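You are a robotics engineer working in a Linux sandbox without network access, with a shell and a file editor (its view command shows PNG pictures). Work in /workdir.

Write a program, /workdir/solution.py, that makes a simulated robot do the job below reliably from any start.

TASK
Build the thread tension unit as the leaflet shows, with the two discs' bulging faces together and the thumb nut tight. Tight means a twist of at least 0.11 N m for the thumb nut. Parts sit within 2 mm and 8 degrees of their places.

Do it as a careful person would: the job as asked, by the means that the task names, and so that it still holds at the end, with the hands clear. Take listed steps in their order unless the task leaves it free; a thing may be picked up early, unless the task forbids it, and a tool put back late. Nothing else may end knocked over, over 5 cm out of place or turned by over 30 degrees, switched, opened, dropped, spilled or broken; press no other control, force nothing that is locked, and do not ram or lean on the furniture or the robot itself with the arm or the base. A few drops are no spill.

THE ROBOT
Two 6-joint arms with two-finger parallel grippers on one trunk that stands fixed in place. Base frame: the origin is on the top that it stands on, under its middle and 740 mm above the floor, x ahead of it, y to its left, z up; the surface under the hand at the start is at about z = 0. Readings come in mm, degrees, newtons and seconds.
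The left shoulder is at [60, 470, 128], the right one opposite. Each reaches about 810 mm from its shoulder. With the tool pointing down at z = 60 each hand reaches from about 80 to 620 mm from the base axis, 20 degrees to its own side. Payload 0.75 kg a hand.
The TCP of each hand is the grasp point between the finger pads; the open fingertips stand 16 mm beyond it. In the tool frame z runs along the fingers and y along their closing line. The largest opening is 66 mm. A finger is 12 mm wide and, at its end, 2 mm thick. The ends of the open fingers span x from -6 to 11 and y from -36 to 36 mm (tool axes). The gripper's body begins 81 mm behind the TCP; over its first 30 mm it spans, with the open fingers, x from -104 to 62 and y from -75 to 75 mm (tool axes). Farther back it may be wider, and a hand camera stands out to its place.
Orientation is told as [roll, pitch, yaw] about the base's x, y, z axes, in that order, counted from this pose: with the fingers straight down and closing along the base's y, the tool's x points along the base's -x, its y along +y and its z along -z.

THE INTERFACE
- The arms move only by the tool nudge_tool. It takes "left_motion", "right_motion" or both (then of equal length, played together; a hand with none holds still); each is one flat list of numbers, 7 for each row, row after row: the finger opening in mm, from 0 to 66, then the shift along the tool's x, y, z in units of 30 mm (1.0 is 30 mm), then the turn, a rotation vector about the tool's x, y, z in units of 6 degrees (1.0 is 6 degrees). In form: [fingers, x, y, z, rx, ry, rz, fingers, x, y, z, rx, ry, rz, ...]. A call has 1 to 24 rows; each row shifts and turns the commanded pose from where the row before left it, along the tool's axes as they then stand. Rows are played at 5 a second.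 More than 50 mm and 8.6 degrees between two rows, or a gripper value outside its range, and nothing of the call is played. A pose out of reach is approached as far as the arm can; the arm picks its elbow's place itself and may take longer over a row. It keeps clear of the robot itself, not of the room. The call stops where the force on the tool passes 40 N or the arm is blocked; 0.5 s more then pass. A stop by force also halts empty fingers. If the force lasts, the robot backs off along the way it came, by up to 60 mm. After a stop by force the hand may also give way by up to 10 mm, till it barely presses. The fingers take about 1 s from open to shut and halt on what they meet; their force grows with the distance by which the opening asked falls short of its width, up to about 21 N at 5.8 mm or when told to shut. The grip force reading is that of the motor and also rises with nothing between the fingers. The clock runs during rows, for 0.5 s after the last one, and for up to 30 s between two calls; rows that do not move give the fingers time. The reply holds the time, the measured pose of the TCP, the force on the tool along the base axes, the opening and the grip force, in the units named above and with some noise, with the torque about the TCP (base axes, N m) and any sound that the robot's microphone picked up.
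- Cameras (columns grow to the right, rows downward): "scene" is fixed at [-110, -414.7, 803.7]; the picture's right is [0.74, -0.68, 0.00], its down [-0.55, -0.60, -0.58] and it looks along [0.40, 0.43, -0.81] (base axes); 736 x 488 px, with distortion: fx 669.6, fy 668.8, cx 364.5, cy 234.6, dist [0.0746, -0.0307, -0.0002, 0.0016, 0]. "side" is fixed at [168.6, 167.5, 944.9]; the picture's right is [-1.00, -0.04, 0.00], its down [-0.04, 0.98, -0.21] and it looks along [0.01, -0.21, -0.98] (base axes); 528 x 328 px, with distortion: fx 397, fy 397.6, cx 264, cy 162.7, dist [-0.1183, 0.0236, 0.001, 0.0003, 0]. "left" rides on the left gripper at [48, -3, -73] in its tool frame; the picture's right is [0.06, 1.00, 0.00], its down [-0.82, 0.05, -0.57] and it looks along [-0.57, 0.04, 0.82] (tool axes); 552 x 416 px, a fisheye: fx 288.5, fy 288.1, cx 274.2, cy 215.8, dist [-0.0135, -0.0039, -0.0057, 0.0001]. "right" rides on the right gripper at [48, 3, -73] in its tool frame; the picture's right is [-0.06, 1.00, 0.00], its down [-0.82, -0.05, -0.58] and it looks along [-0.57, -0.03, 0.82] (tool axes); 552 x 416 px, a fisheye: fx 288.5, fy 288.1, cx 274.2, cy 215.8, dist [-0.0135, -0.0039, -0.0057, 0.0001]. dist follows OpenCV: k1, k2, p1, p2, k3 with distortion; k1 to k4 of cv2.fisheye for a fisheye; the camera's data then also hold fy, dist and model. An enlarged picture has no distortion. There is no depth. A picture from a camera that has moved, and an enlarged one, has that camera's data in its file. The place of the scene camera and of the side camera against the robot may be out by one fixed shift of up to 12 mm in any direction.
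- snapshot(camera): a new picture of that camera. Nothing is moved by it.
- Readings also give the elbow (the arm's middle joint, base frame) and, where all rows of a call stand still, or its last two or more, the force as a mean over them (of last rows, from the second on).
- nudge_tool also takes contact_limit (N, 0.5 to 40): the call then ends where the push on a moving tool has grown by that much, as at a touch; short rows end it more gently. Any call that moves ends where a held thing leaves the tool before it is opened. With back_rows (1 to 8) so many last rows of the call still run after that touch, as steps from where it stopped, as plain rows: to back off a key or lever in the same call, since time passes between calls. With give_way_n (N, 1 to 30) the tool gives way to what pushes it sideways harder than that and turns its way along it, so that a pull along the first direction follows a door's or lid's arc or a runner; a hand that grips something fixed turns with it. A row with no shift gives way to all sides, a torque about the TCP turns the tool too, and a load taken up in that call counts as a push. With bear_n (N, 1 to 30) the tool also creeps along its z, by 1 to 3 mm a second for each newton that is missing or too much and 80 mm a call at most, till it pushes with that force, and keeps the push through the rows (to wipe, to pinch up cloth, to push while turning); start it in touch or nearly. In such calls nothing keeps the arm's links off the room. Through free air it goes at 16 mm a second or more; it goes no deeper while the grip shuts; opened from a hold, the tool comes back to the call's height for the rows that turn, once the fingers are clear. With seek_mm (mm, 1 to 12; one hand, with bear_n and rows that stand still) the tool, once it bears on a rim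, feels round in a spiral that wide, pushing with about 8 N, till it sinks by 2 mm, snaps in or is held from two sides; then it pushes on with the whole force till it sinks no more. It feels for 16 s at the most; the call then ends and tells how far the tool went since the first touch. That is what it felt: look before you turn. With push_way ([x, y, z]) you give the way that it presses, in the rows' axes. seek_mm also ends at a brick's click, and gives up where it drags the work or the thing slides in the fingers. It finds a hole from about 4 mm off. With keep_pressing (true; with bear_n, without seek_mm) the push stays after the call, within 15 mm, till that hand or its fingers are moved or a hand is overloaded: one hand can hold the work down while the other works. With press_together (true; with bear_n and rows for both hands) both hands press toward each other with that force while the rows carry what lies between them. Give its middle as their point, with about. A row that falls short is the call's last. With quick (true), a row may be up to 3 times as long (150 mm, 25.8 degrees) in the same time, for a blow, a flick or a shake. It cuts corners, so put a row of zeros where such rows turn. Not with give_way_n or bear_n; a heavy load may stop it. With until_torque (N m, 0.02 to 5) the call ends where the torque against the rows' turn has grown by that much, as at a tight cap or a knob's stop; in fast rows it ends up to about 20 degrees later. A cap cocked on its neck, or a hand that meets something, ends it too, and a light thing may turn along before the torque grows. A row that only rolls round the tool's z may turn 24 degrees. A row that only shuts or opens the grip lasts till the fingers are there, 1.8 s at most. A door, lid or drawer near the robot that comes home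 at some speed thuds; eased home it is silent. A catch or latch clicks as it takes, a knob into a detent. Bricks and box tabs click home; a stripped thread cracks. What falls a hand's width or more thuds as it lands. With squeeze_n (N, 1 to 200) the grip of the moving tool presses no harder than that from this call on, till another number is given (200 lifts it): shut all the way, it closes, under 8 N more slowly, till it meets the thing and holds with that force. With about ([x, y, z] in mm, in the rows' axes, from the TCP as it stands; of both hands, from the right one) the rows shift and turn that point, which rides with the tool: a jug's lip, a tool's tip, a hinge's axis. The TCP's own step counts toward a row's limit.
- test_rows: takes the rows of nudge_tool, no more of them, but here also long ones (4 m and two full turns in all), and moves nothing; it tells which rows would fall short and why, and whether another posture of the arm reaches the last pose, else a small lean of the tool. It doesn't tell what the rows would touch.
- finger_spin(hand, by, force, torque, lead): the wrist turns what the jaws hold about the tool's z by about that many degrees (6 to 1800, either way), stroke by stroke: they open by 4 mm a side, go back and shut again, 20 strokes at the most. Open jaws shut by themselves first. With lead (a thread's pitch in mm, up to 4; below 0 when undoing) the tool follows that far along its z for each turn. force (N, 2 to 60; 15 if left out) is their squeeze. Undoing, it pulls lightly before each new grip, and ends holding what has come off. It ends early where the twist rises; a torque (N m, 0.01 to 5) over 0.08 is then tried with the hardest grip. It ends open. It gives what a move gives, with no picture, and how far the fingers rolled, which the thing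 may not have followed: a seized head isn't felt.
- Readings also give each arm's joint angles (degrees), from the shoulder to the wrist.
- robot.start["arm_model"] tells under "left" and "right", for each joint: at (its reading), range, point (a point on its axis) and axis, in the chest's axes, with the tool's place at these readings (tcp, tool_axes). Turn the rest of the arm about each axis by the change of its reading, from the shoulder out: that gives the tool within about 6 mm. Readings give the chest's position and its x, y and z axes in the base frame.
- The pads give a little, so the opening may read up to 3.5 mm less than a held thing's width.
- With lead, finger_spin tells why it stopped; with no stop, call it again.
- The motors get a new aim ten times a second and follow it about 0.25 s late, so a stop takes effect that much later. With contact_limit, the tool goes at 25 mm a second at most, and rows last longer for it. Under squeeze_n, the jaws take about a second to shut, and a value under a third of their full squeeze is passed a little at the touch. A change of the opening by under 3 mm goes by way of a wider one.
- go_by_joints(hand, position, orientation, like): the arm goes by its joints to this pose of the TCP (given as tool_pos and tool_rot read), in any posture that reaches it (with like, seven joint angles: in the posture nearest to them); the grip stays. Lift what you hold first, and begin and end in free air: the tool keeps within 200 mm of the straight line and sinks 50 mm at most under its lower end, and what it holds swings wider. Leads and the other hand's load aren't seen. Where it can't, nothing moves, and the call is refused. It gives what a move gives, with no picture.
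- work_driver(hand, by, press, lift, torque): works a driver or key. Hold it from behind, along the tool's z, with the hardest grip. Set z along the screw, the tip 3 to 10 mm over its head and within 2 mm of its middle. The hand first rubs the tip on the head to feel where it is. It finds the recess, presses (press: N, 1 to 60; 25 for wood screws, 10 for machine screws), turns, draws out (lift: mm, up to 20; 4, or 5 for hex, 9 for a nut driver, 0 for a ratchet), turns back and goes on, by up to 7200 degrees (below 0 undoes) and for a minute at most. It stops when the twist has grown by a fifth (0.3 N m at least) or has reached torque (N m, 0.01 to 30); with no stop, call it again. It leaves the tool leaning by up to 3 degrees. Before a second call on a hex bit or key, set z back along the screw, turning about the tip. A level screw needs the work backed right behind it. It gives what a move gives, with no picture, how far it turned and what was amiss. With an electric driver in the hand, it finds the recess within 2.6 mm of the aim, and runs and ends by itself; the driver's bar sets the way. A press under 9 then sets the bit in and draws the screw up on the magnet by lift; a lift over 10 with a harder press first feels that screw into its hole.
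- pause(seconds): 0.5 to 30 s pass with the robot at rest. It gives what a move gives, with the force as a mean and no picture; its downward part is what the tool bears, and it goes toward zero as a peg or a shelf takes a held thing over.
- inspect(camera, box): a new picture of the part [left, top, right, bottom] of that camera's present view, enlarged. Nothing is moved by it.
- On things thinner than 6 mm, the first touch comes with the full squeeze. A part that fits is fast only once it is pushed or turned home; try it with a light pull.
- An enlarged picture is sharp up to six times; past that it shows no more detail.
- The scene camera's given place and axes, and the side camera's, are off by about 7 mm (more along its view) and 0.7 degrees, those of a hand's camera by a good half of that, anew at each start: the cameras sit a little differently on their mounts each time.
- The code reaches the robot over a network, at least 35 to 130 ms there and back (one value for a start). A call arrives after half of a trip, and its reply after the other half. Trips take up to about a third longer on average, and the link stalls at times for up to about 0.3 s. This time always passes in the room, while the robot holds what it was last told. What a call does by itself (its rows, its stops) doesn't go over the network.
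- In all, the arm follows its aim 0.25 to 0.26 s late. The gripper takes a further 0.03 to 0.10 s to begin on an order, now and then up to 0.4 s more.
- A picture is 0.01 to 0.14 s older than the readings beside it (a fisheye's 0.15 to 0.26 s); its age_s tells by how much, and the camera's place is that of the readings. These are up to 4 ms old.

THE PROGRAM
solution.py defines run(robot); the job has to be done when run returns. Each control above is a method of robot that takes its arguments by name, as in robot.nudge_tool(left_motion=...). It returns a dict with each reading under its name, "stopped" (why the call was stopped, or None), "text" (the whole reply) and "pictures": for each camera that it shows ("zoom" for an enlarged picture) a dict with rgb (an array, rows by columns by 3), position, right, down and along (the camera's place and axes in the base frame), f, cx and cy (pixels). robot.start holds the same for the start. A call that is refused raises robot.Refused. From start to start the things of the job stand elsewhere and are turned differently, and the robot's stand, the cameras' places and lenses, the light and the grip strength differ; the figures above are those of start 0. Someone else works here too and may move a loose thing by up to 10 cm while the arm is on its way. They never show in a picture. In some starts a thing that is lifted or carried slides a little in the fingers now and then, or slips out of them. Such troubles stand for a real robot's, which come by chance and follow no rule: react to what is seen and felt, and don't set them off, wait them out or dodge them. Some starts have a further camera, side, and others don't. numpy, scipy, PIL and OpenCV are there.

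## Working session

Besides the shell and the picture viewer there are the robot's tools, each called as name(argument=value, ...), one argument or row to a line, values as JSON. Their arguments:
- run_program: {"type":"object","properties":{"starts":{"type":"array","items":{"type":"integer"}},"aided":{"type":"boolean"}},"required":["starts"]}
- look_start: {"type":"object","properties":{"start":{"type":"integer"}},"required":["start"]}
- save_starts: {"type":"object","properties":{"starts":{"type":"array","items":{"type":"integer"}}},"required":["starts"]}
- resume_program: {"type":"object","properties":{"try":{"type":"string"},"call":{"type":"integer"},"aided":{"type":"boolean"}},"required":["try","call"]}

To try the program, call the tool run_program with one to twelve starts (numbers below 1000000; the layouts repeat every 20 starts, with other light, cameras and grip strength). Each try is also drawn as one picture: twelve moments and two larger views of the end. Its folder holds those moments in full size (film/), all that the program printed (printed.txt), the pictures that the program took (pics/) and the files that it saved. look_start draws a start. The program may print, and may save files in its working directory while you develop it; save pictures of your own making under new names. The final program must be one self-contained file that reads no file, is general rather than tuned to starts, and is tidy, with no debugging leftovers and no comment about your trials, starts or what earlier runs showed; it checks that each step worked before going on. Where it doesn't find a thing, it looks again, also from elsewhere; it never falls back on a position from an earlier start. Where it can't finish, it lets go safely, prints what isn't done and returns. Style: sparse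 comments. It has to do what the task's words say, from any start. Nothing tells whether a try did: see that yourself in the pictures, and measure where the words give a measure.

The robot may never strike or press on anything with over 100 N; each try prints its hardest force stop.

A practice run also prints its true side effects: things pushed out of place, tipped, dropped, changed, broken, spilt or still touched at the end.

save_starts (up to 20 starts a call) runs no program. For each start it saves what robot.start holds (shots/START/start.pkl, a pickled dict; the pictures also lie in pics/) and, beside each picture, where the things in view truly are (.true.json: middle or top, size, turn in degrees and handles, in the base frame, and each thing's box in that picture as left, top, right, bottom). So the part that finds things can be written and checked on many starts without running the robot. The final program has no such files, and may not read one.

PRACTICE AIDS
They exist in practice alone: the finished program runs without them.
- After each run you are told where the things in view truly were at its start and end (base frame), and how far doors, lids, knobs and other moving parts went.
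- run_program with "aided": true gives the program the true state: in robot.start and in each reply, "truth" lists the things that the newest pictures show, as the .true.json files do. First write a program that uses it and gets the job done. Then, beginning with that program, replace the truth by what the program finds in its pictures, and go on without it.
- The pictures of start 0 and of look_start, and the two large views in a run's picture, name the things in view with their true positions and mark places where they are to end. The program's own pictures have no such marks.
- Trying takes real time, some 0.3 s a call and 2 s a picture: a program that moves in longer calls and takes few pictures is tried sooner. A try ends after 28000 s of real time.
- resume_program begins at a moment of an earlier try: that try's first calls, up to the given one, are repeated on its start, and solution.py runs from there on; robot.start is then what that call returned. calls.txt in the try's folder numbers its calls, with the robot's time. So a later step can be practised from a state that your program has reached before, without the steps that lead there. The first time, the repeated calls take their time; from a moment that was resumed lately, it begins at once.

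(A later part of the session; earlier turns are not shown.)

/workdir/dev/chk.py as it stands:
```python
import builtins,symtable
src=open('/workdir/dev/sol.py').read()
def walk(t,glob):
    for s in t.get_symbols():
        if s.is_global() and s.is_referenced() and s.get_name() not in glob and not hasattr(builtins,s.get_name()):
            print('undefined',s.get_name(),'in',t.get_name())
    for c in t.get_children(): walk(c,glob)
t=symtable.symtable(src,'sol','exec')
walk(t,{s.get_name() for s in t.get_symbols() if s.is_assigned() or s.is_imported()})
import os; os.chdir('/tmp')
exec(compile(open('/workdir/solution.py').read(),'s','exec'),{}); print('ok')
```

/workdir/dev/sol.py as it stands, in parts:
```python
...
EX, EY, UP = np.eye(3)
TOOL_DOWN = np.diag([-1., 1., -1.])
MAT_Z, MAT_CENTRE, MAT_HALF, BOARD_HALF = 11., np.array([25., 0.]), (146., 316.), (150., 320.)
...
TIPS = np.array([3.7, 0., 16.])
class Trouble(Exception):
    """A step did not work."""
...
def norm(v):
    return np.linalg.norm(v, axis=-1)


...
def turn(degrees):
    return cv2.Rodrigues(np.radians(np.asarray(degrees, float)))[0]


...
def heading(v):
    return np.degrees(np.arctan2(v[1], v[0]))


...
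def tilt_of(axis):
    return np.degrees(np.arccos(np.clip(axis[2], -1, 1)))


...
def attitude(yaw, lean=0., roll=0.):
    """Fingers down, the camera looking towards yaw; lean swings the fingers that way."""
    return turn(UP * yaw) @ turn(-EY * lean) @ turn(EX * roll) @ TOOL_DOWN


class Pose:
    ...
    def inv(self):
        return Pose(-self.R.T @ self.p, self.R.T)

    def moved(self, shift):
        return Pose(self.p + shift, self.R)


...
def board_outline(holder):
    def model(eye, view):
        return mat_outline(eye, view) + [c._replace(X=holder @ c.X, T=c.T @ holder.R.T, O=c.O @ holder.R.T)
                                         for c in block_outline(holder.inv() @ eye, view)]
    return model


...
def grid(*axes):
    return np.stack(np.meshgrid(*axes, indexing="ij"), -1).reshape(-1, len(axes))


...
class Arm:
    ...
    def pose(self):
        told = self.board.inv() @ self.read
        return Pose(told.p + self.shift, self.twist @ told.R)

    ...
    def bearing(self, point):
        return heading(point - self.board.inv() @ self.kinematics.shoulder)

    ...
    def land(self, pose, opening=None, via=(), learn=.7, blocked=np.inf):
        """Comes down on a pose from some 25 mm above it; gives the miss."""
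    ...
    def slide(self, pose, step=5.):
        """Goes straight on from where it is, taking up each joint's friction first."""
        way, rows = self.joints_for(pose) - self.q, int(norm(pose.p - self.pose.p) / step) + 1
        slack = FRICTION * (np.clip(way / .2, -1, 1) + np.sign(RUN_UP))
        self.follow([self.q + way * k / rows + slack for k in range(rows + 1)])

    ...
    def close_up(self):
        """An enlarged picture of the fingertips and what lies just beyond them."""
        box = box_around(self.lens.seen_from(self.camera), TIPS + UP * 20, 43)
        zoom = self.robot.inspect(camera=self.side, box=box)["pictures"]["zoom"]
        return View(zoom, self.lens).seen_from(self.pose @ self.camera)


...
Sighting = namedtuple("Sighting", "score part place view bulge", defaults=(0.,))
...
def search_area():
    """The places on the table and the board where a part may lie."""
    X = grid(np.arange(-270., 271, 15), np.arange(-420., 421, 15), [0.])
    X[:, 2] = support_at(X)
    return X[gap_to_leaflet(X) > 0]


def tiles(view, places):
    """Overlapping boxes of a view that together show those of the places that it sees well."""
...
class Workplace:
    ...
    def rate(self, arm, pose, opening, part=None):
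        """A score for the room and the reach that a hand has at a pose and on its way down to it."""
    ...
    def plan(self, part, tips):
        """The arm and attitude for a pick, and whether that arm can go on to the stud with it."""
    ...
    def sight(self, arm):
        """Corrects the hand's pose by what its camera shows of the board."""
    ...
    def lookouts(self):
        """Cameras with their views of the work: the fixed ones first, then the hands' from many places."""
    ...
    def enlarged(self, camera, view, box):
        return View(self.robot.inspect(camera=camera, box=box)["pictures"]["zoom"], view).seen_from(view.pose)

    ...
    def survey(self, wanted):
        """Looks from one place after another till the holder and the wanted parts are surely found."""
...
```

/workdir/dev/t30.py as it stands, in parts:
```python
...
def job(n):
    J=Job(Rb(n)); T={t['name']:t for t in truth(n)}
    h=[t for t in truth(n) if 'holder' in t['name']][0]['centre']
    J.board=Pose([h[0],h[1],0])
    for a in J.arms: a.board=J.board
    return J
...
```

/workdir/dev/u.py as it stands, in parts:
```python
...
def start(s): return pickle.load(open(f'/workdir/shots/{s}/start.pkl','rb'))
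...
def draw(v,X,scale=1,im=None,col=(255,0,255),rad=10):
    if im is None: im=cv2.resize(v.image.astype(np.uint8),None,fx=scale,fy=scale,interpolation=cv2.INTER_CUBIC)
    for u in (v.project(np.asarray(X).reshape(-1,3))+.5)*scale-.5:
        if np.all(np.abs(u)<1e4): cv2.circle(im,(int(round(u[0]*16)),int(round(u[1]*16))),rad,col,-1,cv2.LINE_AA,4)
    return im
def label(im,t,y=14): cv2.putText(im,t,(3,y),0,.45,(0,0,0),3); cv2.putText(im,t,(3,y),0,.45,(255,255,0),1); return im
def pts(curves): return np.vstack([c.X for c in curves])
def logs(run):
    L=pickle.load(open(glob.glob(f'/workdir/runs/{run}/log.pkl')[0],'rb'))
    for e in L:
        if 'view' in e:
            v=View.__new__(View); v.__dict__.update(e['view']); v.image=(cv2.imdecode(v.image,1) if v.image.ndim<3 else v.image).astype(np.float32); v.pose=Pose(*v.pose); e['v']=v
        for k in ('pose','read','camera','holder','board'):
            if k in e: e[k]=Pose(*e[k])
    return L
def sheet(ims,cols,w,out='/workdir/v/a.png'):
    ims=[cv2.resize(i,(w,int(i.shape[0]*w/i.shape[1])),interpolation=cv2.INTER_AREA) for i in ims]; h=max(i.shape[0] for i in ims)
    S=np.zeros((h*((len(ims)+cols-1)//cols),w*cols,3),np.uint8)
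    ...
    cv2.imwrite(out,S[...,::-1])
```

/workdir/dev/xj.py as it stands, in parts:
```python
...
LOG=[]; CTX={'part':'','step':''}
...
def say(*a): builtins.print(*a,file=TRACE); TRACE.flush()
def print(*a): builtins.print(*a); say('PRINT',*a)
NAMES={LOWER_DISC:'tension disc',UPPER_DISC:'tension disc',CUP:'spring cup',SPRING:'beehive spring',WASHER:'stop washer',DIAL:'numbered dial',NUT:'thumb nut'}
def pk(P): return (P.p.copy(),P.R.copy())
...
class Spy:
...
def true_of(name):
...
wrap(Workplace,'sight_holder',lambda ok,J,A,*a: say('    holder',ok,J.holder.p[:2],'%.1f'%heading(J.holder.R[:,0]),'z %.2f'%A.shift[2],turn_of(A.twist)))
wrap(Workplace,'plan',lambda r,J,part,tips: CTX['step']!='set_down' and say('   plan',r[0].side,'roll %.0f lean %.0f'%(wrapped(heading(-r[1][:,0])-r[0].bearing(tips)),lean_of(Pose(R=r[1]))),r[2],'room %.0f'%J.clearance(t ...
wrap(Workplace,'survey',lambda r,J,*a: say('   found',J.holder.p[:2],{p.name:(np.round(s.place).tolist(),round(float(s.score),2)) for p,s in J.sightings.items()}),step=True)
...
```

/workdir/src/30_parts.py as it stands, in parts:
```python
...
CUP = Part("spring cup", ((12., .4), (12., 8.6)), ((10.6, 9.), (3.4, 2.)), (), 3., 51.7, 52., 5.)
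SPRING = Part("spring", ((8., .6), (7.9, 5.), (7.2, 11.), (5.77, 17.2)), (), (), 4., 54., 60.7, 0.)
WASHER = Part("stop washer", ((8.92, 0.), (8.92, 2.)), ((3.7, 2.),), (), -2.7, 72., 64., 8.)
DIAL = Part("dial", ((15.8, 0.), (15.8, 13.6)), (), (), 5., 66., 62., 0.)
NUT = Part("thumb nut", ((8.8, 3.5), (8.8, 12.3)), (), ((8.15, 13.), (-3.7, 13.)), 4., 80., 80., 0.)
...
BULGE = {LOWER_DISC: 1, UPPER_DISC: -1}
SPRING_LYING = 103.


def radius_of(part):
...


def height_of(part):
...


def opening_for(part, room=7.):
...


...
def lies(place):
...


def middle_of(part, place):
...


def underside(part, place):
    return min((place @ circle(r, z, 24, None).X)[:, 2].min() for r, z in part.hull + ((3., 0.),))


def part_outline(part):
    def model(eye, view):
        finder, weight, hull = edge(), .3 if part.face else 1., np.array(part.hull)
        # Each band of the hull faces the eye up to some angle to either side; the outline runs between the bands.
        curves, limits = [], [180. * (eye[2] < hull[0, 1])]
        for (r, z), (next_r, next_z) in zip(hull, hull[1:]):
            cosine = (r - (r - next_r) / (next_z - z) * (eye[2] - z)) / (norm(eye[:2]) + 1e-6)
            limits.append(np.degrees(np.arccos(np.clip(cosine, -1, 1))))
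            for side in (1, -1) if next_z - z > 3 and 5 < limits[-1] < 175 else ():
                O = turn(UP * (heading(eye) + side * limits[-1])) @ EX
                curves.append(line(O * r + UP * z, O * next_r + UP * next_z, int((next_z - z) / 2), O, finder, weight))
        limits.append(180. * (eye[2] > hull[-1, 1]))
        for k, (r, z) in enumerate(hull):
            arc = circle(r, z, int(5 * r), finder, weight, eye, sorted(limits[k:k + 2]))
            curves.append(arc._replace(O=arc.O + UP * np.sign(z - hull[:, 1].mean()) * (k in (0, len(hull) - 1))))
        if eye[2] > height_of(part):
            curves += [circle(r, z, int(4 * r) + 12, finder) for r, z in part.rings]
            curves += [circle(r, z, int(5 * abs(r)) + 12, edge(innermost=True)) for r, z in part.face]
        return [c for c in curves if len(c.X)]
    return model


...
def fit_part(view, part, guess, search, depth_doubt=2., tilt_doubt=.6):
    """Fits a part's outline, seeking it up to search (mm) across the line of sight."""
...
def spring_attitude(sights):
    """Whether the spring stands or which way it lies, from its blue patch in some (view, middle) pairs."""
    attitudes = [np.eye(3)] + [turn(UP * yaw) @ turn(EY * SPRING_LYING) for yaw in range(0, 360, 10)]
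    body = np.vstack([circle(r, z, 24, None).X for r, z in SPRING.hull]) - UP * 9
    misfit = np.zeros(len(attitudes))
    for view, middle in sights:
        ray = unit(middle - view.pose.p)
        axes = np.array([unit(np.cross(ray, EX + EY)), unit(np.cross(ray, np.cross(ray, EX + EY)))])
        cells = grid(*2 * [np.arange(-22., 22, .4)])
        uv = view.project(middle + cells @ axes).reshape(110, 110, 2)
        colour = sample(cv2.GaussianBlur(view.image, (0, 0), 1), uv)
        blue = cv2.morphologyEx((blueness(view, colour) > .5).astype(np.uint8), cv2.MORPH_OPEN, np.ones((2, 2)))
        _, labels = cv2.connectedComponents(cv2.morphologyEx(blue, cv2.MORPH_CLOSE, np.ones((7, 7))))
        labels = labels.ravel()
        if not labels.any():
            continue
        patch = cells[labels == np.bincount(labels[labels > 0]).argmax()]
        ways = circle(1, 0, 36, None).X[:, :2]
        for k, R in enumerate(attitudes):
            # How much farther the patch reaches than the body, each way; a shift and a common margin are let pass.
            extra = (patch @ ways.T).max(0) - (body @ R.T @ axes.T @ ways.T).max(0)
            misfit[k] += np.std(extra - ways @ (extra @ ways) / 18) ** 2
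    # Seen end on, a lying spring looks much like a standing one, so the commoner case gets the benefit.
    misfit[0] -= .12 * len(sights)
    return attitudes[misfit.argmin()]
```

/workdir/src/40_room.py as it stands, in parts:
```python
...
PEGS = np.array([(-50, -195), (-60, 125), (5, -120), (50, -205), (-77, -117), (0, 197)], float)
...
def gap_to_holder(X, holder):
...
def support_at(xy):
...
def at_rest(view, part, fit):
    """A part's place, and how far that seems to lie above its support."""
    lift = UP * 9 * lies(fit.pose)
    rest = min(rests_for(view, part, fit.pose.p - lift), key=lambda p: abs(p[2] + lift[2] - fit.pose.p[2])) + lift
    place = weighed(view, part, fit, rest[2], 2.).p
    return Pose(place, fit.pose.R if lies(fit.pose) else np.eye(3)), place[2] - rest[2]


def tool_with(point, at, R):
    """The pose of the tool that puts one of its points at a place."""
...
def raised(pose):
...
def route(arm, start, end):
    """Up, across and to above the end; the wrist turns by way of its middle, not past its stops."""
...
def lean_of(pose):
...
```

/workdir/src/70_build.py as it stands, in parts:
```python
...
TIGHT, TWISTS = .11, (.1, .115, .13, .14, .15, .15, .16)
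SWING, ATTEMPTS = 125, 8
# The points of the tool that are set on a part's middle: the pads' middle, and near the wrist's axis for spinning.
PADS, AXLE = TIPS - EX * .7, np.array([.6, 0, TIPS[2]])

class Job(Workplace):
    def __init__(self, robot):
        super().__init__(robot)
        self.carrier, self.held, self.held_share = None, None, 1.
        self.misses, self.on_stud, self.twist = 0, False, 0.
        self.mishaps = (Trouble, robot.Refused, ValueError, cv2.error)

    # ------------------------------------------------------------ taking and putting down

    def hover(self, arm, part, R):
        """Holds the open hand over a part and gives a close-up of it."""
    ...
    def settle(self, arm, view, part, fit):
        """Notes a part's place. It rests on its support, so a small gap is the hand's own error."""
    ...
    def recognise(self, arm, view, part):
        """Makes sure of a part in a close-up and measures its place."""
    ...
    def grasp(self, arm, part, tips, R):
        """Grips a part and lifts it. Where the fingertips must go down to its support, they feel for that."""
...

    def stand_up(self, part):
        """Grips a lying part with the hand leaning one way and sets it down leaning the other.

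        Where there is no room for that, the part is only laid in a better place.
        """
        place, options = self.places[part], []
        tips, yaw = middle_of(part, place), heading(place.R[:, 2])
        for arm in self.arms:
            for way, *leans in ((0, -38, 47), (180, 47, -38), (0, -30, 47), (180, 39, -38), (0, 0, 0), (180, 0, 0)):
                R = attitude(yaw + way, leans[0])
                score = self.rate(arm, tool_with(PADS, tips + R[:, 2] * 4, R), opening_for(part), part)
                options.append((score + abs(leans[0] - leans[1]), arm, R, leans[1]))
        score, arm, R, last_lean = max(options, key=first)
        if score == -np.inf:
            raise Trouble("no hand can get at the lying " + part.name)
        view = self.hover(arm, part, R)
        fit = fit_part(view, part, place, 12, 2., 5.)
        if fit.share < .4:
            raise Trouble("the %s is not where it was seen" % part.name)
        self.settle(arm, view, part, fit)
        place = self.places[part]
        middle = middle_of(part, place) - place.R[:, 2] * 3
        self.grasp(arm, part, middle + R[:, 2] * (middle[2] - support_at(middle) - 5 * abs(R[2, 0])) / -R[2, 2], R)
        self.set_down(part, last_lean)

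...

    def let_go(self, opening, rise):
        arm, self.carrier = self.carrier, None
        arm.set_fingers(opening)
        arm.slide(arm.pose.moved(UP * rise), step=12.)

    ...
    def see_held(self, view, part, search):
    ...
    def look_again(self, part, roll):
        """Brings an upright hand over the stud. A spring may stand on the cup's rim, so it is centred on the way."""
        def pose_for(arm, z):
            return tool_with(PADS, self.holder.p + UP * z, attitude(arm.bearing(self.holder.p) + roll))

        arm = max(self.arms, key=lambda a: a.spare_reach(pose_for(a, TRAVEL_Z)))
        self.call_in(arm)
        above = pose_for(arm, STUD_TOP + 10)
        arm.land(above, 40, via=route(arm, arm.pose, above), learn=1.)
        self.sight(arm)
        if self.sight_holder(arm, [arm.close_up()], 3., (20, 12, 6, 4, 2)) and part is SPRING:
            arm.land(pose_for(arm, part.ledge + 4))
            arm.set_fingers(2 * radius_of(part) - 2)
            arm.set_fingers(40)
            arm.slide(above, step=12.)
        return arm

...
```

```bash
cd /workdir
python3 - <<'E'
def sub(f,a,b):
    s=open(f).read(); assert s.count(a)==1,(f,a,s.count(a)); open(f,'w').write(s.replace(a,b))
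sub('src/30_parts.py','(), (), 4., 54., 60.7, 0.)','(), (), 1., 54., 59.5, 0.)')
sub('src/70_build.py','part.ledge + 4))','part.ledge + 5))')
sub('src/40_room.py','''    lift = UP * 9 * lies(fit.pose)
''','''    lift = -UP * underside(part, Pose(R=fit.pose.R)) * lies(fit.pose)
''')
s=open('src/70_build.py').read()
a=s.index('    def stand_up(self'); b=s.index('    def let_go(')
s=s[:a]+'''    def turning_grip(self, part, place):
        """The arm, attitude and last lean by which a part is turned farthest towards upright, and how far that is."""
        tilt, options = tilt_of(place.R[:, 2]), []
        for arm in self.arms:
            for yaw in range(0, 360, 20) if tilt > 165 else [heading(place.R[:, 2])]:
                for sense, lean in ((1, LEANS[0]), (1, LEANS[0] + 8), (-1, LEANS[1]), (-1, LEANS[1] - 8), (1, 0), (-1, 0)):
                    R = attitude(yaw + 90 - 90 * sense, lean)
                    last = np.clip(lean + sense * tilt, *LEANS) if lean or tilt < 65 else 0
                    score = self.rate(arm, tool_with(PADS, turning_tips(part, place, R), R), opening_for(part), part)
                    options.append((score + abs(last - lean), arm, R, last, abs(last - lean)))
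        score, *grip = max(options, key=first)
        return grip if score > -np.inf else [None] * 4

    def stand_up(self, part):
        """Grips a lying part with the hand leaning one way and sets it down leaning the other.

        A part that is upside down takes two such turns. Where there is no room, it is only laid in a better place.
        """
        arm, R, last_lean, _ = self.turning_grip(part, self.places[part])
        if arm is None:
            raise Trouble("no hand can get at the lying " + part.name)
        view = self.hover(arm, part, R)
        fit = fit_part(view, part, self.places[part], 12, 2., 5.)
        if fit.share < .4:
            raise Trouble("the %s is not where it was seen" % part.name)
        self.settle(arm, view, part, fit)
        self.grasp(arm, part, turning_tips(part, self.places[part], R), R)
        self.set_down(part, last_lean)

    def free_place(self, part, lean):
        """A place on the mat and an attitude of the hand that leave the held part well set for what comes next."""
        arm, options = self.carrier, []
        for x, y in grid(np.arange(-80., 121, 40), np.arange(-240., 241, 40)):
            spot = np.array([x, y, MAT_Z])
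            others = [norm(spot - place.p) for place in self.places.values()]
            if min(gap_to_holder(spot, self.holder), *norm(spot[:2] - PEGS), *others) > 45:
                for roll in range(-150, 151, 30):
                    R = attitude(arm.bearing(spot) + roll, lean)
                    score = self.rate(arm, tool_with(TIPS, spot + UP * 5, R), opening_for(part))
                    options.append((score - abs(roll) / 25 - norm(spot - arm.pose.p) / 100, spot, R))
        options = [option[1:] for option in sorted(options, key=first, reverse=True) if option[0] > -np.inf]
        for spot, R in options[:150]:
            place = resting(part, spot, R @ self.held.R)
            if self.turning_grip(part, place)[3] if lies(place) else self.plan(part, spot + UP * part.grip)[2]:
                return spot, R
        if not options:
            raise Trouble("there is no free place for the " + part.name)
        return options[0]

    def set_down(self, part, lean):
        arm = self.carrier
        spot, R = self.free_place(part, lean)
        above = tool_with(middle_of(part, self.held), spot + UP * (radius_of(part) + 20), R)
        arm.land(above, via=route(arm, arm.pose, above), learn=1.)
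        self.sight(arm)
        self.see_held(arm.close_up(), part, 4)
        arm.slide(arm.pose.moved(-UP * (underside(part, arm.pose @ self.held) - MAT_Z + 4)), step=2.)
        place = arm.pose @ self.held
        foot = np.r_[middle_of(part, place)[:2], MAT_Z]
        self.places[part] = resting(part, foot, place.R)
        self.let_go(opening_for(part), 40)
        self.sightings[part] = Sighting(1., part, foot, arm.close_up())

'''+s[b:]
s=s.replace('''SWING, ATTEMPTS = 125, 8
''','''SWING, LEANS, ATTEMPTS = 125, (-38, 47), 8
''').replace('''

class Job(Workplace):''','''

def turning_tips(part, place, R):
    """Where leaning fingertips go to hold a part by its widest band."""
    band = place @ (UP * (4. if part is SPRING else np.mean([z for _, z in part.hull])))
    return band + R[:, 2] * min(4., (band[2] - support_at(band) - 5 * abs(R[2, 0])) / -R[2, 2])


class Job(Workplace):''')
open('src/70_build.py','w').write(s)
sub('src/30_parts.py','''def part_outline(part):''','''def lying(part, yaw):
    return turn(UP * yaw) @ turn(EY * (SPRING_LYING if part is SPRING else 90))


def resting(part, foot, R):
    """The place of a part that has settled from that attitude, with its middle over the foot."""
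    tilt = tilt_of(R[:, 2])
    R = np.eye(3) if tilt < 45 else FLIPPED if tilt > 135 else lying(part, heading(R[:, 2]))
    place = Pose(foot - R[:, 2] * height_of(part) / 2, R)
    return place.moved(UP * (foot[2] - underside(part, place)))


def part_outline(part):''')
sub('src/30_parts.py','''SPRING_LYING = 103.
''','''SPRING_LYING, FLIPPED = 103., TOOL_DOWN
''')
sub('src/30_parts.py','''[turn(UP * yaw) @ turn(EY * SPRING_LYING) for yaw in range(0, 360, 10)]''','''[lying(SPRING, yaw) for yaw in range(0, 360, 10)]''')
sub('src/30_parts.py','''for r, z in part.hull + ((3., 0.),))''','''for r, z in part.hull + ((3., 0.), (3., height_of(part))))''')
E
cat > dev/xf.py <<'E'
def true_foot(J,part):
    T=true_of(NAMES[part]); p=J.places[part].p if part in J.places else J.sightings[part].place
    c,_,tilt=min(T,key=lambda t:norm((J.board.inv()@np.array(t[0])-p)[:2])); return J.board.inv()@np.array(c),tilt
def looks(J,part,n=2):
    CTX['step']='data'
    for k in range(n):
        arm,R,_=J.plan(part,J.places[part].p*(1,1,0)+UP*15)
        R=turn(UP*(k*70))@R
        if not J.rate(arm,tool_with(TIPS,J.places[part].p*(1,1,0)+UP*30,R),40,part)>-1e9: continue
        v=J.hover(arm,part,R); LOG[v.index]['true']=true_of(NAMES[part]); LOG[v.index]['guess']=pk(J.places[part])
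    CTX['step']=''; return arm,v
def tip_over(J,part):
    """turn away from upright"""
    place=J.places[part]; h=height_of(part)
    M=Pose(UP*h,FLIPPED); fake=place@M
    arm,R,last,turned=J.turning_grip(part,fake)
    view=J.hover(arm,part,R); fit=fit_part(view,part,place,12,2.,5.); J.settle(arm,view,part,fit)
    J.grasp(arm,part,turning_tips(part,J.places[part],R),R)
    J.set_down(part,last); return turned
def all_tiles(J):
    CTX['part']='after'
    for cam,view in J.lookouts():
        if cam not in ('scene','side'): break
        for box in tiles(view,search_area()): J.enlarged(cam,view,box)
        if cam=='side' or 'side' not in J.robot.start['pictures']: break
def run(robot):
    S=Spy(robot); J=Job(S); out=[]
    try:
        J.survey(J.loose)
        for stage in range(2):
            for part in (CUP,SPRING,DIAL,NUT):
                CTX['part']=part.name; say('=====',part.name,stage)
                try:
                    if stage==0:
                        arm,R,onward=J.plan(part,J.places[part].p+UP*part.grip)
                        J.recognise(arm,J.hover(arm,part,R),part)
                    t=tip_over(J,part); c,tilt=true_foot(J,part)
                    out.append('%s %d t%d d%d'%(part.name[-6:],t,tilt,norm((c-middle_of(part,J.places[part]))[:2])))
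                    J.places[part]=resting(part,c*(1,1,0)+UP*MAT_Z,J.places[part].R)
                    looks(J,part)
                except Trouble as e:
                    out.append(part.name+' '+str(e)[-40:]); P=J.places.get(part)
                    if J.carrier: J.let_go(50,30)
                    for a in J.arms:
                        if not a.parked: a.slide(raised(a.pose),step=12.)
            all_tiles(J)
    except Exception as e: out.append(repr(e)[:150]); say(traceback.format_exc())
    finally: pickle.dump(LOG,open('log.pkl','wb')); builtins.print('; '.join(out))
E
sed -i "s/CTX\['step'\]!='set_down'/CTX['step']!='set_down'/" dev/xj.py; python3 dev/build.py dev/xj.py dev/xf.py && python3 dev/chk.py && cd dev && python3 - <<'E'
from t30 import *
import time
J=job(5); A=J.arms[0]
for part in (CUP,SPRING,DIAL,NUT):
  for R0 in (FLIPPED,lying(part,200)):
    place=resting(part,np.array([-60,60,11.]),R0); t=time.time(); arm,R,last,tn=J.turning_grip(part,place); t1=time.time()
    J.carrier=arm; P=tool_with(PADS,turning_tips(part,place,R),R); J.held=P.inv()@place
    spot,R2=J.free_place(part,last); print(part.name,place.p,arm.side,'%.0f'%lean_of(P),last,tn,spot,'tilt %.0f'%tilt_of((R2@J.held.R)[:,2]),'%.1f %.1f'%(t1-t,time.time()-t1))
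E
```

```text
ok
spring cup [-60.  60.  20.] left 47 -38.0 85.0 [-80. 200.  11.] tilt 95 0.4 0.7
spring cup [-55.77  61.54  22.9 ] left 47 -38.0 85.0 [-80. 200.  11.] tilt 5 0.0 0.6
spring [-60.   60.   28.2] left 47 -38.0 85.0 [-80. 200.  11.] tilt 95 0.4 0.6
spring [-52.13  62.87  20.44] left 47 -38.0 85.0 [-80. 200.  11.] tilt 18 0.0 0.7
dial [-60.   60.   24.6] left 47 -38.0 85.0 [-80. 200.  11.] tilt 95 0.3 0.6
dial [-53.61  62.33  26.66] left 47 -38.0 85.0 [-80. 200.  11.] tilt 5 0.0 0.6
thumb nut [-60.  60.  24.] left 47 -38.0 85.0 [-80. 200.  11.] tilt 95 0.4 0.6
thumb nut [-53.89  62.22  19.72] left 47 -38.0 85.0 [-80. 200.  11.] tilt 5 0.0 0.7
```

run_program(
  starts=[22,24,26,35,36],
  aided=true,
)

```text
start 22: the program ran to its end; ended at 465 s after 293 calls; force stops 0; side effects: none; picture: runs/036_start22/film.png
truly, at the start (base frame, mm): tension disc middle [170.0, -125.0, 21.0], turned -90.0 degrees; tension disc middle [160.0, 195.0, 21.0], turned -90.0 degrees; spring cup middle [225.0, -50.0, 21.0], turned -90.0 degrees; beehive spring middle [315.0, -11.0, 20.0], turned -160.0 degrees; stop washer middle [270.0, -135.0, 20.0], turned -90.0 degrees; numbered dial middle [226.0, 349.0, 18.0], turned -76.0 degrees; thumb nut middle [286.0, 193.0, 18.0], turned -171.0 degrees; tension stud holder middle [220.0, 70.0, 51.0], turned -90.0 degrees; tension unit leaflet middle [512.0, 33.0, 133.0], turned -91.0 degrees; tension unit job board middle [245.0, 70.0, 13.0], turned -90.0 degrees
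truly, at the end (base frame, mm): tension disc middle [170.0, -125.0, 21.0], turned -90.0 degrees; tension disc middle [160.0, 195.0, 21.0], turned -90.0 degrees; spring cup middle [131.0, 145.0, 16.0], turned -122.0 degrees; beehive spring middle [309.0, -170.0, 20.0], turned 10.0 degrees; stop washer middle [270.0, -135.0, 20.0], turned -90.0 degrees; numbered dial middle [258.0, 314.0, 27.0], turned 171.0 degrees; thumb nut middle [135.0, 263.0, 18.0], turned -172.0 degrees; white mailer left lid wing middle [243.0, -744.0, 2.0], turned to 0.0 degrees (shut 90.0, open 0.0); white mailer left back ear middle [162.0, -732.0, 2.0], turned to 0.0 degrees (shut 90.0, open 0.0); white mailer left inner wall middle [83.0, -666.0, 2.0], turned to 0.0 degrees (shut 90.0, open 0.0); white mailer left wall top middle [83.0, -695.0, 2.0], turned to 0.0 degrees (shut 90.0, open 0.0); white mailer left outer wall middle [83.0, -725.0, 2.0], turned to -0.0 degrees (shut 90.0, open 0.0); white mailer tuck flap middle [317.0, -835.0, 2.0], turned to -0.0 degrees (shut 90.0, open 0.0); white mailer lid middle [242.0, -835.0, 2.0], turned to -0.0 degrees (shut 90.0, open 0.0)
truly, parts that move: white mailer left lid wing turns from 90 (shut) to 0 (open) degrees: 0 at the start, 0 to 0 on the way, 0 at the end; white mailer left inner wall turns from 90 (shut) to 0 (open) degrees: 0 at the start, 0 to 0 on the way, 0 at the end; white mailer tuck flap turns from 90 (shut) to 0 (open) degrees: -0 at the start, -0 to -0 on the way, -0 at the end; white mailer lid turns from 90 (shut) to 0 (open) degrees: -0 at the start, -0 to -0 on the way, -0 at the end; white mailer left back ear turns from 90 (shut) to 0 (open) degrees: 0 at the start, 0 to 0 on the way, 0 at the end; white mailer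 left outer wall turns from 90 (shut) to 0 (open) degrees: -0 at the start, -0 to -0 on the way, -0 at the end; white mailer left wall top turns from 90 (shut) to 0 (open) degrees: 0 at the start, 0 to 0 on the way, 0 at the end
ng cup 85 t90 d15; spring 85 t103 d27; dial 85 t180 d28; mb nut 77 t90 d11; ng cup 85 t180 d12; spring 77 t180 d14; dial 85 t90 d16; mb nut 77 t180 d13

start 24: the program ran to its end; ended at 280 s after 173 calls; force stops 1, the hardest at 42 N; side effects: none; picture: runs/036_start24/film.png
truly, at the start (base frame, mm): tension disc middle [220.0, -125.0, 21.0], turned -90.0 degrees; tension disc middle [210.0, 195.0, 21.0], turned -90.0 degrees; spring cup middle [275.0, -50.0, 21.0], turned -90.0 degrees; beehive spring middle [208.0, 87.0, 20.0], turned 156.0 degrees; stop washer middle [320.0, -135.0, 20.0], turned -90.0 degrees; numbered dial middle [280.0, 227.0, 18.0], turned 6.0 degrees; thumb nut middle [395.0, 179.0, 18.0], turned 51.0 degrees; tension stud holder middle [270.0, 70.0, 51.0], turned -90.0 degrees; tension unit job board middle [295.0, 70.0, 13.0], turned -90.0 degrees; tension unit leaflet middle [562.0, 81.0, 133.0], turned -90.0 degrees
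truly, at the end (base frame, mm): tension disc middle [220.0, -125.0, 21.0], turned -90.0 degrees; tension disc middle [210.0, 195.0, 21.0], turned -90.0 degrees; spring cup middle [213.0, 18.0, 23.0], turned 52.0 degrees; beehive spring middle [180.0, 156.0, 19.0], turned -86.0 degrees; stop washer middle [320.0, -135.0, 20.0], turned -90.0 degrees; numbered dial middle [326.0, 298.0, 27.0], turned 5.0 degrees; thumb nut middle [380.0, 300.0, 20.0], turned -179.0 degrees; tension stud holder middle [270.0, 70.0, 51.0], turned -90.0 degrees; tension unit job board middle [295.0, 70.0, 13.0], turned -90.0 degrees; white mailer left inner wall middle [133.0, -666.0, 2.0], turned to 0.0 degrees (shut 90.0, open 0.0); white mailer left lid wing middle [293.0, -744.0, 2.0], turned to 0.0 degrees (shut 90.0, open 0.0); white mailer left back ear middle [212.0, -731.0, 2.0], turned to 0.0 degrees (shut 90.0, open 0.0); white mailer left wall top middle [133.0, -695.0, 2.0], turned to 0.0 degrees (shut 90.0, open 0.0); tension unit leaflet middle [562.0, 81.0, 133.0], turned -90.0 degrees; white mailer left outer wall middle [133.0, -725.0, 2.0], turned to -0.0 degrees (shut 90.0, open 0.0); white mailer lid middle [292.0, -835.0, 2.0], turned to -0.0 degrees (shut 90.0, open 0.0)
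truly, parts that move: white mailer left lid wing turns from 90 (shut) to 0 (open) degrees: 0 at the start, 0 to 0 on the way, 0 at the end; white mailer left inner wall turns from 90 (shut) to 0 (open) degrees: 0 at the start, 0 to 0 on the way, 0 at the end; white mailer left back ear turns from 90 (shut) to 0 (open) degrees: 0 at the start, 0 to 0 on the way, 0 at the end; white mailer left wall top turns from 90 (shut) to 0 (open) degrees: 0 at the start, 0 to 0 on the way, 0 at the end; white mailer left outer wall turns from 90 (shut) to 0 (open) degrees: -0 at the start, -0 to -0 on the way, -0 at the end; white mailer tuck flap turns from 90 (shut) to 0 (open) degrees: -0 at the start, -0 to -0 on the way, -0 at the end; white mailer lid turns from 90 (shut) to 0 (open) degrees: -0 at the start, -0 to -0 on the way, -0 at the end; white mailer left front ear turns from 90 (shut) to 0 (open) degrees: -0 at the start, -0 to -0 on the way, -0 at the end
ng cup 85 t90 d22; spring 85 t103 d22; dial the dial is not seen in the fingers; mb nut 77 t90 d36; spring cup omething is in the way at the spring cup; spring the spring is not in the fingers; KeyError(Part(name='dial', hull=((15.8, 0.0), (15.8, 13.6)), rings=(), face=(), grip=5.0, seat=66.0, ledge=62.0, peg=0.0))

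start 26: the program ran to its end; ended at 391 s after 271 calls; force stops 1, the hardest at 42 N; side effects: none; picture: runs/036_start26/film.png
truly, at the start (base frame, mm): tension disc middle [170.0, -175.0, 21.0], turned -90.0 degrees; tension disc middle [160.0, 145.0, 21.0], turned -90.0 degrees; spring cup middle [225.0, -100.0, 21.0], turned -90.0 degrees; beehive spring middle [255.0, 284.0, 20.0], turned -128.0 degrees; stop washer middle [270.0, -185.0, 20.0], turned -90.0 degrees; numbered dial middle [290.0, 182.0, 18.0], turned 135.0 degrees; thumb nut middle [177.0, 239.0, 18.0], turned -104.0 degrees; tension unit leaflet middle [515.0, 20.0, 133.0], turned -90.0 degrees; tension stud holder middle [220.0, 20.0, 51.0], turned -90.0 degrees; tension unit job board middle [245.0, 20.0, 13.0], turned -90.0 degrees
truly, at the end (base frame, mm): tension disc middle [170.0, -175.0, 21.0], turned -90.0 degrees; tension disc middle [160.0, 145.0, 21.0], turned -90.0 degrees; spring cup middle [312.0, -233.0, 16.0], turned -8.0 degrees; beehive spring middle [263.0, 181.0, 19.0], turned 168.0 degrees; stop washer middle [270.0, -185.0, 20.0], turned -90.0 degrees; numbered dial middle [363.0, 261.0, 18.0], turned 78.0 degrees; thumb nut middle [152.0, 236.0, 18.0], turned 66.0 degrees; white mailer left lid wing middle [243.0, -794.0, 2.0], turned to 0.0 degrees (shut 90.0, open 0.0); white mailer left back ear middle [162.0, -782.0, 2.0], turned to 0.0 degrees (shut 90.0, open 0.0); white mailer left inner wall middle [83.0, -716.0, 2.0], turned to 0.0 degrees (shut 90.0, open 0.0); white mailer left wall top middle [83.0, -745.0, 2.0], turned to 0.0 degrees (shut 90.0, open 0.0)
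truly, parts that move: white mailer left lid wing turns from 90 (shut) to 0 (open) degrees: 0 at the start, 0 to 0 on the way, 0 at the end; white mailer left inner wall turns from 90 (shut) to 0 (open) degrees: 0 at the start, 0 to 0 on the way, 0 at the end; white mailer left back ear turns from 90 (shut) to 0 (open) degrees: 0 at the start, 0 to 0 on the way, 0 at the end; white mailer left wall top turns from 90 (shut) to 0 (open) degrees: 0 at the start, 0 to 0 on the way, 0 at the end
ng cup 85 t0 d25; spring 85 t103 d9; dial 85 t90 d6; mb nut 85 t90 d11; spring cup omething is in the way at the spring cup; spring 0 t103 d10; dial 77 t180 d8; thumb nut  (the readings are from after the stop))

start 35: the program ran to its end; ended at 394 s after 259 calls; force stops 1, the hardest at 40 N; side effects: none; picture: runs/036_start35/film.png
truly, at the start (base frame, mm): tension disc middle [170.0, -125.0, 21.0], turned -90.0 degrees; tension disc middle [160.0, 195.0, 21.0], turned -90.0 degrees; spring cup middle [225.0, -50.0, 21.0], turned -90.0 degrees; beehive spring middle [267.0, 289.0, 20.0], turned 36.0 degrees; stop washer middle [270.0, -135.0, 20.0], turned -90.0 degrees; numbered dial middle [222.0, 147.0, 18.0], turned 121.0 degrees; thumb nut middle [335.0, 149.0, 18.0], turned 64.0 degrees; tension stud holder middle [220.0, 70.0, 51.0], turned -90.0 degrees; tension unit leaflet middle [520.0, 100.0, 133.0], turned -89.0 degrees; tension unit job board middle [245.0, 70.0, 13.0], turned -90.0 degrees
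truly, at the end (base frame, mm): tension disc middle [170.0, -125.0, 21.0], turned -90.0 degrees; tension disc middle [160.0, 195.0, 21.0], turned -90.0 degrees; spring cup middle [296.0, -170.0, 16.0], turned -34.0 degrees; beehive spring middle [283.0, 316.0, 19.0], turned -7.0 degrees; stop washer middle [270.0, -135.0, 20.0], turned -90.0 degrees; numbered dial middle [116.0, 95.0, 27.0], turned 40.0 degrees; thumb nut middle [142.0, 259.0, 18.0], turned -137.0 degrees; white mailer left lid wing middle [243.0, -744.0, 2.0], turned to 0.0 degrees (shut 90.0, open 0.0); white mailer left back ear middle [162.0, -732.0, 2.0], turned to 0.0 degrees (shut 90.0, open 0.0); white mailer left inner wall middle [83.0, -666.0, 2.0], turned to 0.0 degrees (shut 90.0, open 0.0); white mailer left wall top middle [83.0, -695.0, 2.0], turned to 0.0 degrees (shut 90.0, open 0.0); white mailer left outer wall middle [83.0, -725.0, 2.0], turned to -0.0 degrees (shut 90.0, open 0.0); white mailer tuck flap middle [317.0, -835.0, 2.0], turned to -0.0 degrees (shut 90.0, open 0.0); white mailer lid middle [242.0, -835.0, 2.0], turned to -0.0 degrees (shut 90.0, open 0.0)
truly, parts that move: white mailer left lid wing turns from 90 (shut) to 0 (open) degrees: 0 at the start, 0 to 0 on the way, 0 at the end; white mailer left back ear turns from 90 (shut) to 0 (open) degrees: 0 at the start, 0 to 0 on the way, 0 at the end; white mailer left inner wall turns from 90 (shut) to 0 (open) degrees: 0 at the start, 0 to 0 on the way, 0 at the end; white mailer left outer wall turns from 90 (shut) to 0 (open) degrees: -0 at the start, -0 to -0 on the way, -0 at the end; white mailer tuck flap turns from 90 (shut) to 0 (open) degrees: -0 at the start, -0 to -0 on the way, -0 at the end; white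 mailer lid turns from 90 (shut) to 0 (open) degrees: -0 at the start, -0 to -0 on the way, -0 at the end; white mailer left wall top turns from 90 (shut) to 0 (open) degrees: 0 at the start, 0 to 0 on the way, 0 at the end
ng cup 85 t90 d7; spring something is in the way at the spring; dial  (the readings are from after the stop)); mb nut 77 t90 d4; ng cup 85 t180 d3; spring 85 t103 d14; dial 77 t90 d14; mb nut 77 t180 d9

start 36: the program ran to its end; ended at 439 s after 283 calls; force stops 0; side effects: none; picture: runs/036_start36/film.png
truly, at the start (base frame, mm): tension disc middle [270.0, -125.0, 21.0], turned -90.0 degrees; tension disc middle [260.0, 195.0, 21.0], turned -90.0 degrees; spring cup middle [325.0, -50.0, 21.0], turned -90.0 degrees; beehive spring middle [204.0, 239.0, 20.0], turned 70.0 degrees; stop washer middle [370.0, -135.0, 20.0], turned -90.0 degrees; numbered dial middle [209.0, 79.0, 18.0], turned -6.0 degrees; thumb nut middle [314.0, 160.0, 18.0], turned 74.0 degrees; tension stud holder middle [320.0, 70.0, 51.0], turned -90.0 degrees; tension unit job board middle [345.0, 70.0, 13.0], turned -90.0 degrees; tension unit leaflet middle [620.0, 35.0, 133.0], turned -90.0 degrees
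truly, at the end (base frame, mm): tension disc middle [270.0, -125.0, 21.0], turned -90.0 degrees; tension disc middle [260.0, 195.0, 21.0], turned -90.0 degrees; spring cup middle [355.0, 186.0, 23.0], turned -132.0 degrees; beehive spring middle [244.0, 308.0, 20.0], turned -55.0 degrees; stop washer middle [370.0, -135.0, 20.0], turned -90.0 degrees; numbered dial middle [244.0, -165.0, 18.0], turned -9.0 degrees; thumb nut middle [240.0, 110.0, 20.0], turned 58.0 degrees; white mailer left inner wall middle [183.0, -666.0, 2.0], turned to 0.0 degrees (shut 90.0, open 0.0); white mailer left wall top middle [183.0, -695.0, 2.0], turned to 0.0 degrees (shut 90.0, open 0.0); white mailer left back ear middle [262.0, -732.0, 2.0], turned to 0.0 degrees (shut 90.0, open 0.0); white mailer left lid wing middle [343.0, -744.0, 2.0], turned to 0.0 degrees (shut 90.0, open 0.0); white mailer left outer wall middle [183.0, -725.0, 2.0], turned to -0.0 degrees (shut 90.0, open 0.0); white mailer left front ear middle [103.0, -732.0, 2.0], turned to -0.0 degrees (shut 90.0, open 0.0); white mailer lid middle [342.0, -835.0, 2.0], turned to -0.0 degrees (shut 90.0, open 0.0); white mailer back wall middle [263.0, -835.0, 2.0], turned to -0.0 degrees (shut 90.0, open 0.0); white mailer tuck flap middle [417.0, -835.0, 2.0], turned to -0.0 degrees (shut 90.0, open 0.0)
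truly, parts that move: white mailer left inner wall turns from 90 (shut) to 0 (open) degrees: 0 at the start, 0 to 0 on the way, 0 at the end; white mailer left wall top turns from 90 (shut) to 0 (open) degrees: 0 at the start, 0 to 0 on the way, 0 at the end; white mailer left back ear turns from 90 (shut) to 0 (open) degrees: 0 at the start, 0 to 0 on the way, 0 at the end; white mailer left lid wing turns from 90 (shut) to 0 (open) degrees: 0 at the start, 0 to 0 on the way, 0 at the end; white mailer left outer wall turns from 90 (shut) to 0 (open) degrees: -0 at the start, -0 to -0 on the way, -0 at the end; white mailer left front ear turns from 90 (shut) to 0 (open) degrees: -0 at the start, -0 to -0 on the way, -0 at the end; white mailer lid turns from 90 (shut) to 0 (open) degrees: -0 at the start, -0 to -0 on the way, -0 at the end; white mailer back wall turns from 90 (shut) to 0 (open) degrees: -0 at the start, -0 to -0 on the way, -0 at the end
ng cup 85 t90 d4; spring 85 t103 d12; dial 85 t90 d7; mb nut 77 t90 d4; ng cup 0 t90 d11; spring 77 t180 d6; dial 77 t180 d5; mb nut 0 t90 d6
```

```bash
cd /workdir; for s in 24 26 35; do echo "## $s"; grep -B7 -A1 "STOP" runs/036_start$s/trace.txt | cut -c1-220; done; echo; grep -A9 "===== spring 0" runs/036_start35/trace.txt | cut -c1-200 | tail -3;  awk '/===== spring 0/,/===== dial 0/' runs/036_start35/trace.txt | tail -8 | cut -c1-200
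```

```text
## 24
    land [-0.29 -2.18  3.13]
    land [ 0.71 -2.69  3.23]
    land [-2.58 -1.65  3.13]
    land [ 0.52 -1.29  3.23]
    land [-1.95  0.54  2.63]
    land [-0.76 -0.07  2.63]
    land [-0.26  0.12  2.63]
    STOP nudge_tool stopped in row 1 (left hand): the force on the tool passed its limit at 42 N (the readings are from after the 
    TEXT stops so far: 1, the hardest at 42 N
## 26
    slide miss [-0.8   0.11  0.  ] op 16.5
  > set_down call 229 t 366
    land [ 1.32 -1.9   0.42]
    sight 0.30 n75 shift [-17.04  12.49   6.4 ] [ 0.8  -0.71  0.85] sd [ 7.78 10.7   8.02  1.42  1.12  1.61]
    fit#113 set_down 0.60 at [-82.14 205.75  50.8 ] d [ 3.66 -1.12 -1.75] tilt 175.4
    fit#113 set_down 0.81 at [-80.16 205.25  50.08] d [-0.11  0.01 -0.  ] tilt 174.3
    held [ -6.    -0.37 -10.47] axis [ 0.8  -0.02] true ([148.0, 239.0, 33.0], 66.0, 171) holder [([220.0, 20.0, 51.0], -90.0, 0)] off [-89.18 207.35 -39.48]
    STOP nudge_tool stopped in row 15 (left hand): the force on the tool passed its limit at 42 N (the readings are from after the
    TEXT stops so far: 1, the hardest at 42 N
## 35
  > recognise call 66 t 115
    fit#34 recognise 0.66 at [ 2.23 76.85 10.05] d [-0.27 -0.35 -0.95] tilt 0.3
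  > hover call 66 t 115
    land [ 3.09  0.13 -0.77]
    sight 0.38 n30 shift [-10.34 -11.85   1.31] [ 0.65 -2.68 -5.05] sd [1.43 2.23 1.45 0.46 1.04 0.34]
    fit#36  0.96 at [ 2.04 79.03  9.12] d [-0.19  2.13 -1.88] tilt 3.5
  > grasp call 70 t 124
    STOP nudge_tool stopped in row 9 (left hand): the force on the tool passed its limit at 40 N (the readings are from after the 
    TEXT stops so far: 1, the hardest at 40 N

  > hover call 55 t 89
    land [-2.06 -1.71  0.34]
    sight 0.41 n46 shift [ 0.84 -5.13 -0.25] [ 3.19 -2.03 -4.46] sd [4.97 2.72 3.97 0.6  1.   0.63]
    land [-2.06 -1.71  0.34]
    sight 0.41 n46 shift [ 0.84 -5.13 -0.25] [ 3.19 -2.03 -4.46] sd [4.97 2.72 3.97 0.6  1.   0.63]
    fit#32  0.67 at [ 53.56 213.25   7.48] d [ 6.8  -6.93 -3.52] tilt 0.9
  > grasp call 59 t 98
    land [ 6.58 -5.5  11.89]
    land [ 5.38 -6.3  11.89]
    slide miss [-0.    1.3   1.91] op 38.1
===== dial 0
```

```bash
cd /workdir && awk '/===== spring cup 1/,/===== spring 1/' runs/036_start24/trace.txt | cut -c1-200 | head -12; echo; awk '/===== dial 0/,/===== thumb nut 0/' runs/036_start24/trace.txt | cut -c1-220 | tail -12;  awk '/===== thumb nut 0/,/===== spring cup 1/' runs/036_start24/trace.txt | cut -c1-220 | head -3; grep -B14 STOP runs/036_start24/trace.txt | head -7 | cut -c1-200; grep -h sight runs/036_start*/trace.txt | awk '{print $3}' | tr -d n | sort -n | tr '\n' ' '
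```

```text
===== spring cup 1
  > hover call 146 t 220
  > calibrate call 146 t 220
    tips [ 7.75 -0.02 13.44] 0.86
    sight 0.57 n159 shift [17.77  9.16  2.77] [ 1.4   3.25 -3.89] sd [0.69 0.84 0.49 0.09 0.18 0.09]
    land [1.24 2.48 3.72]
    sight 0.29 n28 shift [19.91 10.38  3.89] [ 1.48  3.06 -4.29] sd [0.77 1.39 1.03 0.45 0.45 0.37]
    fit#82  0.29 at [-68.89 -67.42  23.39] d [10.67  7.14  0.49] tilt 88.3
  > grasp call 154 t 238
    land [-0.72  6.25  8.9 ]
    land [-3.62  6.58  8.6 ]
    slide miss [-1.62 -1.78 -1.81] op 37.9

  > grasp call 75 t 131
    land [ 1.28 -7.23  8.83]
    slide miss [ 0.1 -0.3  0.9] op 53.9
    slide miss [-0.7   0.31  0.5 ] op 31.1
  > set_down call 79 t 139
    land [-1.43 -1.87 -0.9 ]
    sight 0.07 n20 shift [20.09 12.34  4.97] [ 3.86  1.64 -6.32] sd [11.38 14.98  3.22  1.    1.65  1.84]
    fit#39 set_down 0.29 at [ 75.24 226.28  46.46] d [-3.09 -4.62  1.08] tilt 85.1
    fit#39 set_down 0.30 at [ 74.42 228.3   47.68] d [ 0.54 -2.13 -0.93] tilt 87.1
    slide miss [-0.21 -0.6   1.1 ] op 50.1
    slide miss [-2.2   0.23  1.64] op 50.1
===== thumb nut 0
===== thumb nut 0
   plan left roll -51 lean -0 True room 38
  > hover call 86 t 154
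===== spring 1
  > hover call 157 t 245
    land [-0.1   0.89 -0.03]
    sight 0.42 n44 shift [16.06 16.87  1.27] [ 3.94  1.07 -7.77] sd [1.77 6.   5.86 1.46 1.47 0.34]
    fit#84  0.38 at [-83.77  78.17  13.83] d [ 9.83  6.3  -6.62] tilt 103.3
  > grasp call 161 t 255
    land [-1.07 -0.97  3.13]
8 13 14 15 15 16 18 20 22 24 25 25 26 27 28 28 28 29 29 30 32 33 34 35 36 37 39 39 39 39 39 40 41 41 41 41 41 42 42 42 43 43 43 43 43 43 44 44 46 46 46 47 47 48 48 50 50 50 50 52 52 52 53 55 55 55 56 56 56 57 57 57 58 58 59 59 60 60 61 62 62 62 65 66 66 66 66 67 67 67 68 68 69 69 70 70 70 70 71 71 71 71 72 72 72 72 73 74 74 75 75 75 76 77 77 78 79 80 80 81 81 81 81 83 85 87 88 89 92 92 94 96 96 97 97 98 103 107 111 111 114 115 122 123 124 126 138 139 140 144 159 163 165 166 169 169 169 175 179 
```

```bash
cd /workdir && cat > dev/t31.py <<'E'
from u import *
ims=[]
for run,ks in (('036_start35',(31,32,35,36)),('036_start26',(112,113))):
    L=logs(run)
    for k in ks:
        e=L[k]; v=e['v']
        im=v.image.astype(np.uint8)
        if e['kind']=='wide':
            im=draw(v,pts(board_outline(e['holder'])(v.pose.p,v)),1)
        ims.append(label(im,'%s %d lean %.0f'%(run,k,lean_of(e['pose']))))
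sheet(ims,3,500)
E
cd dev && python3 t31.py
```

```text
(no output)
```

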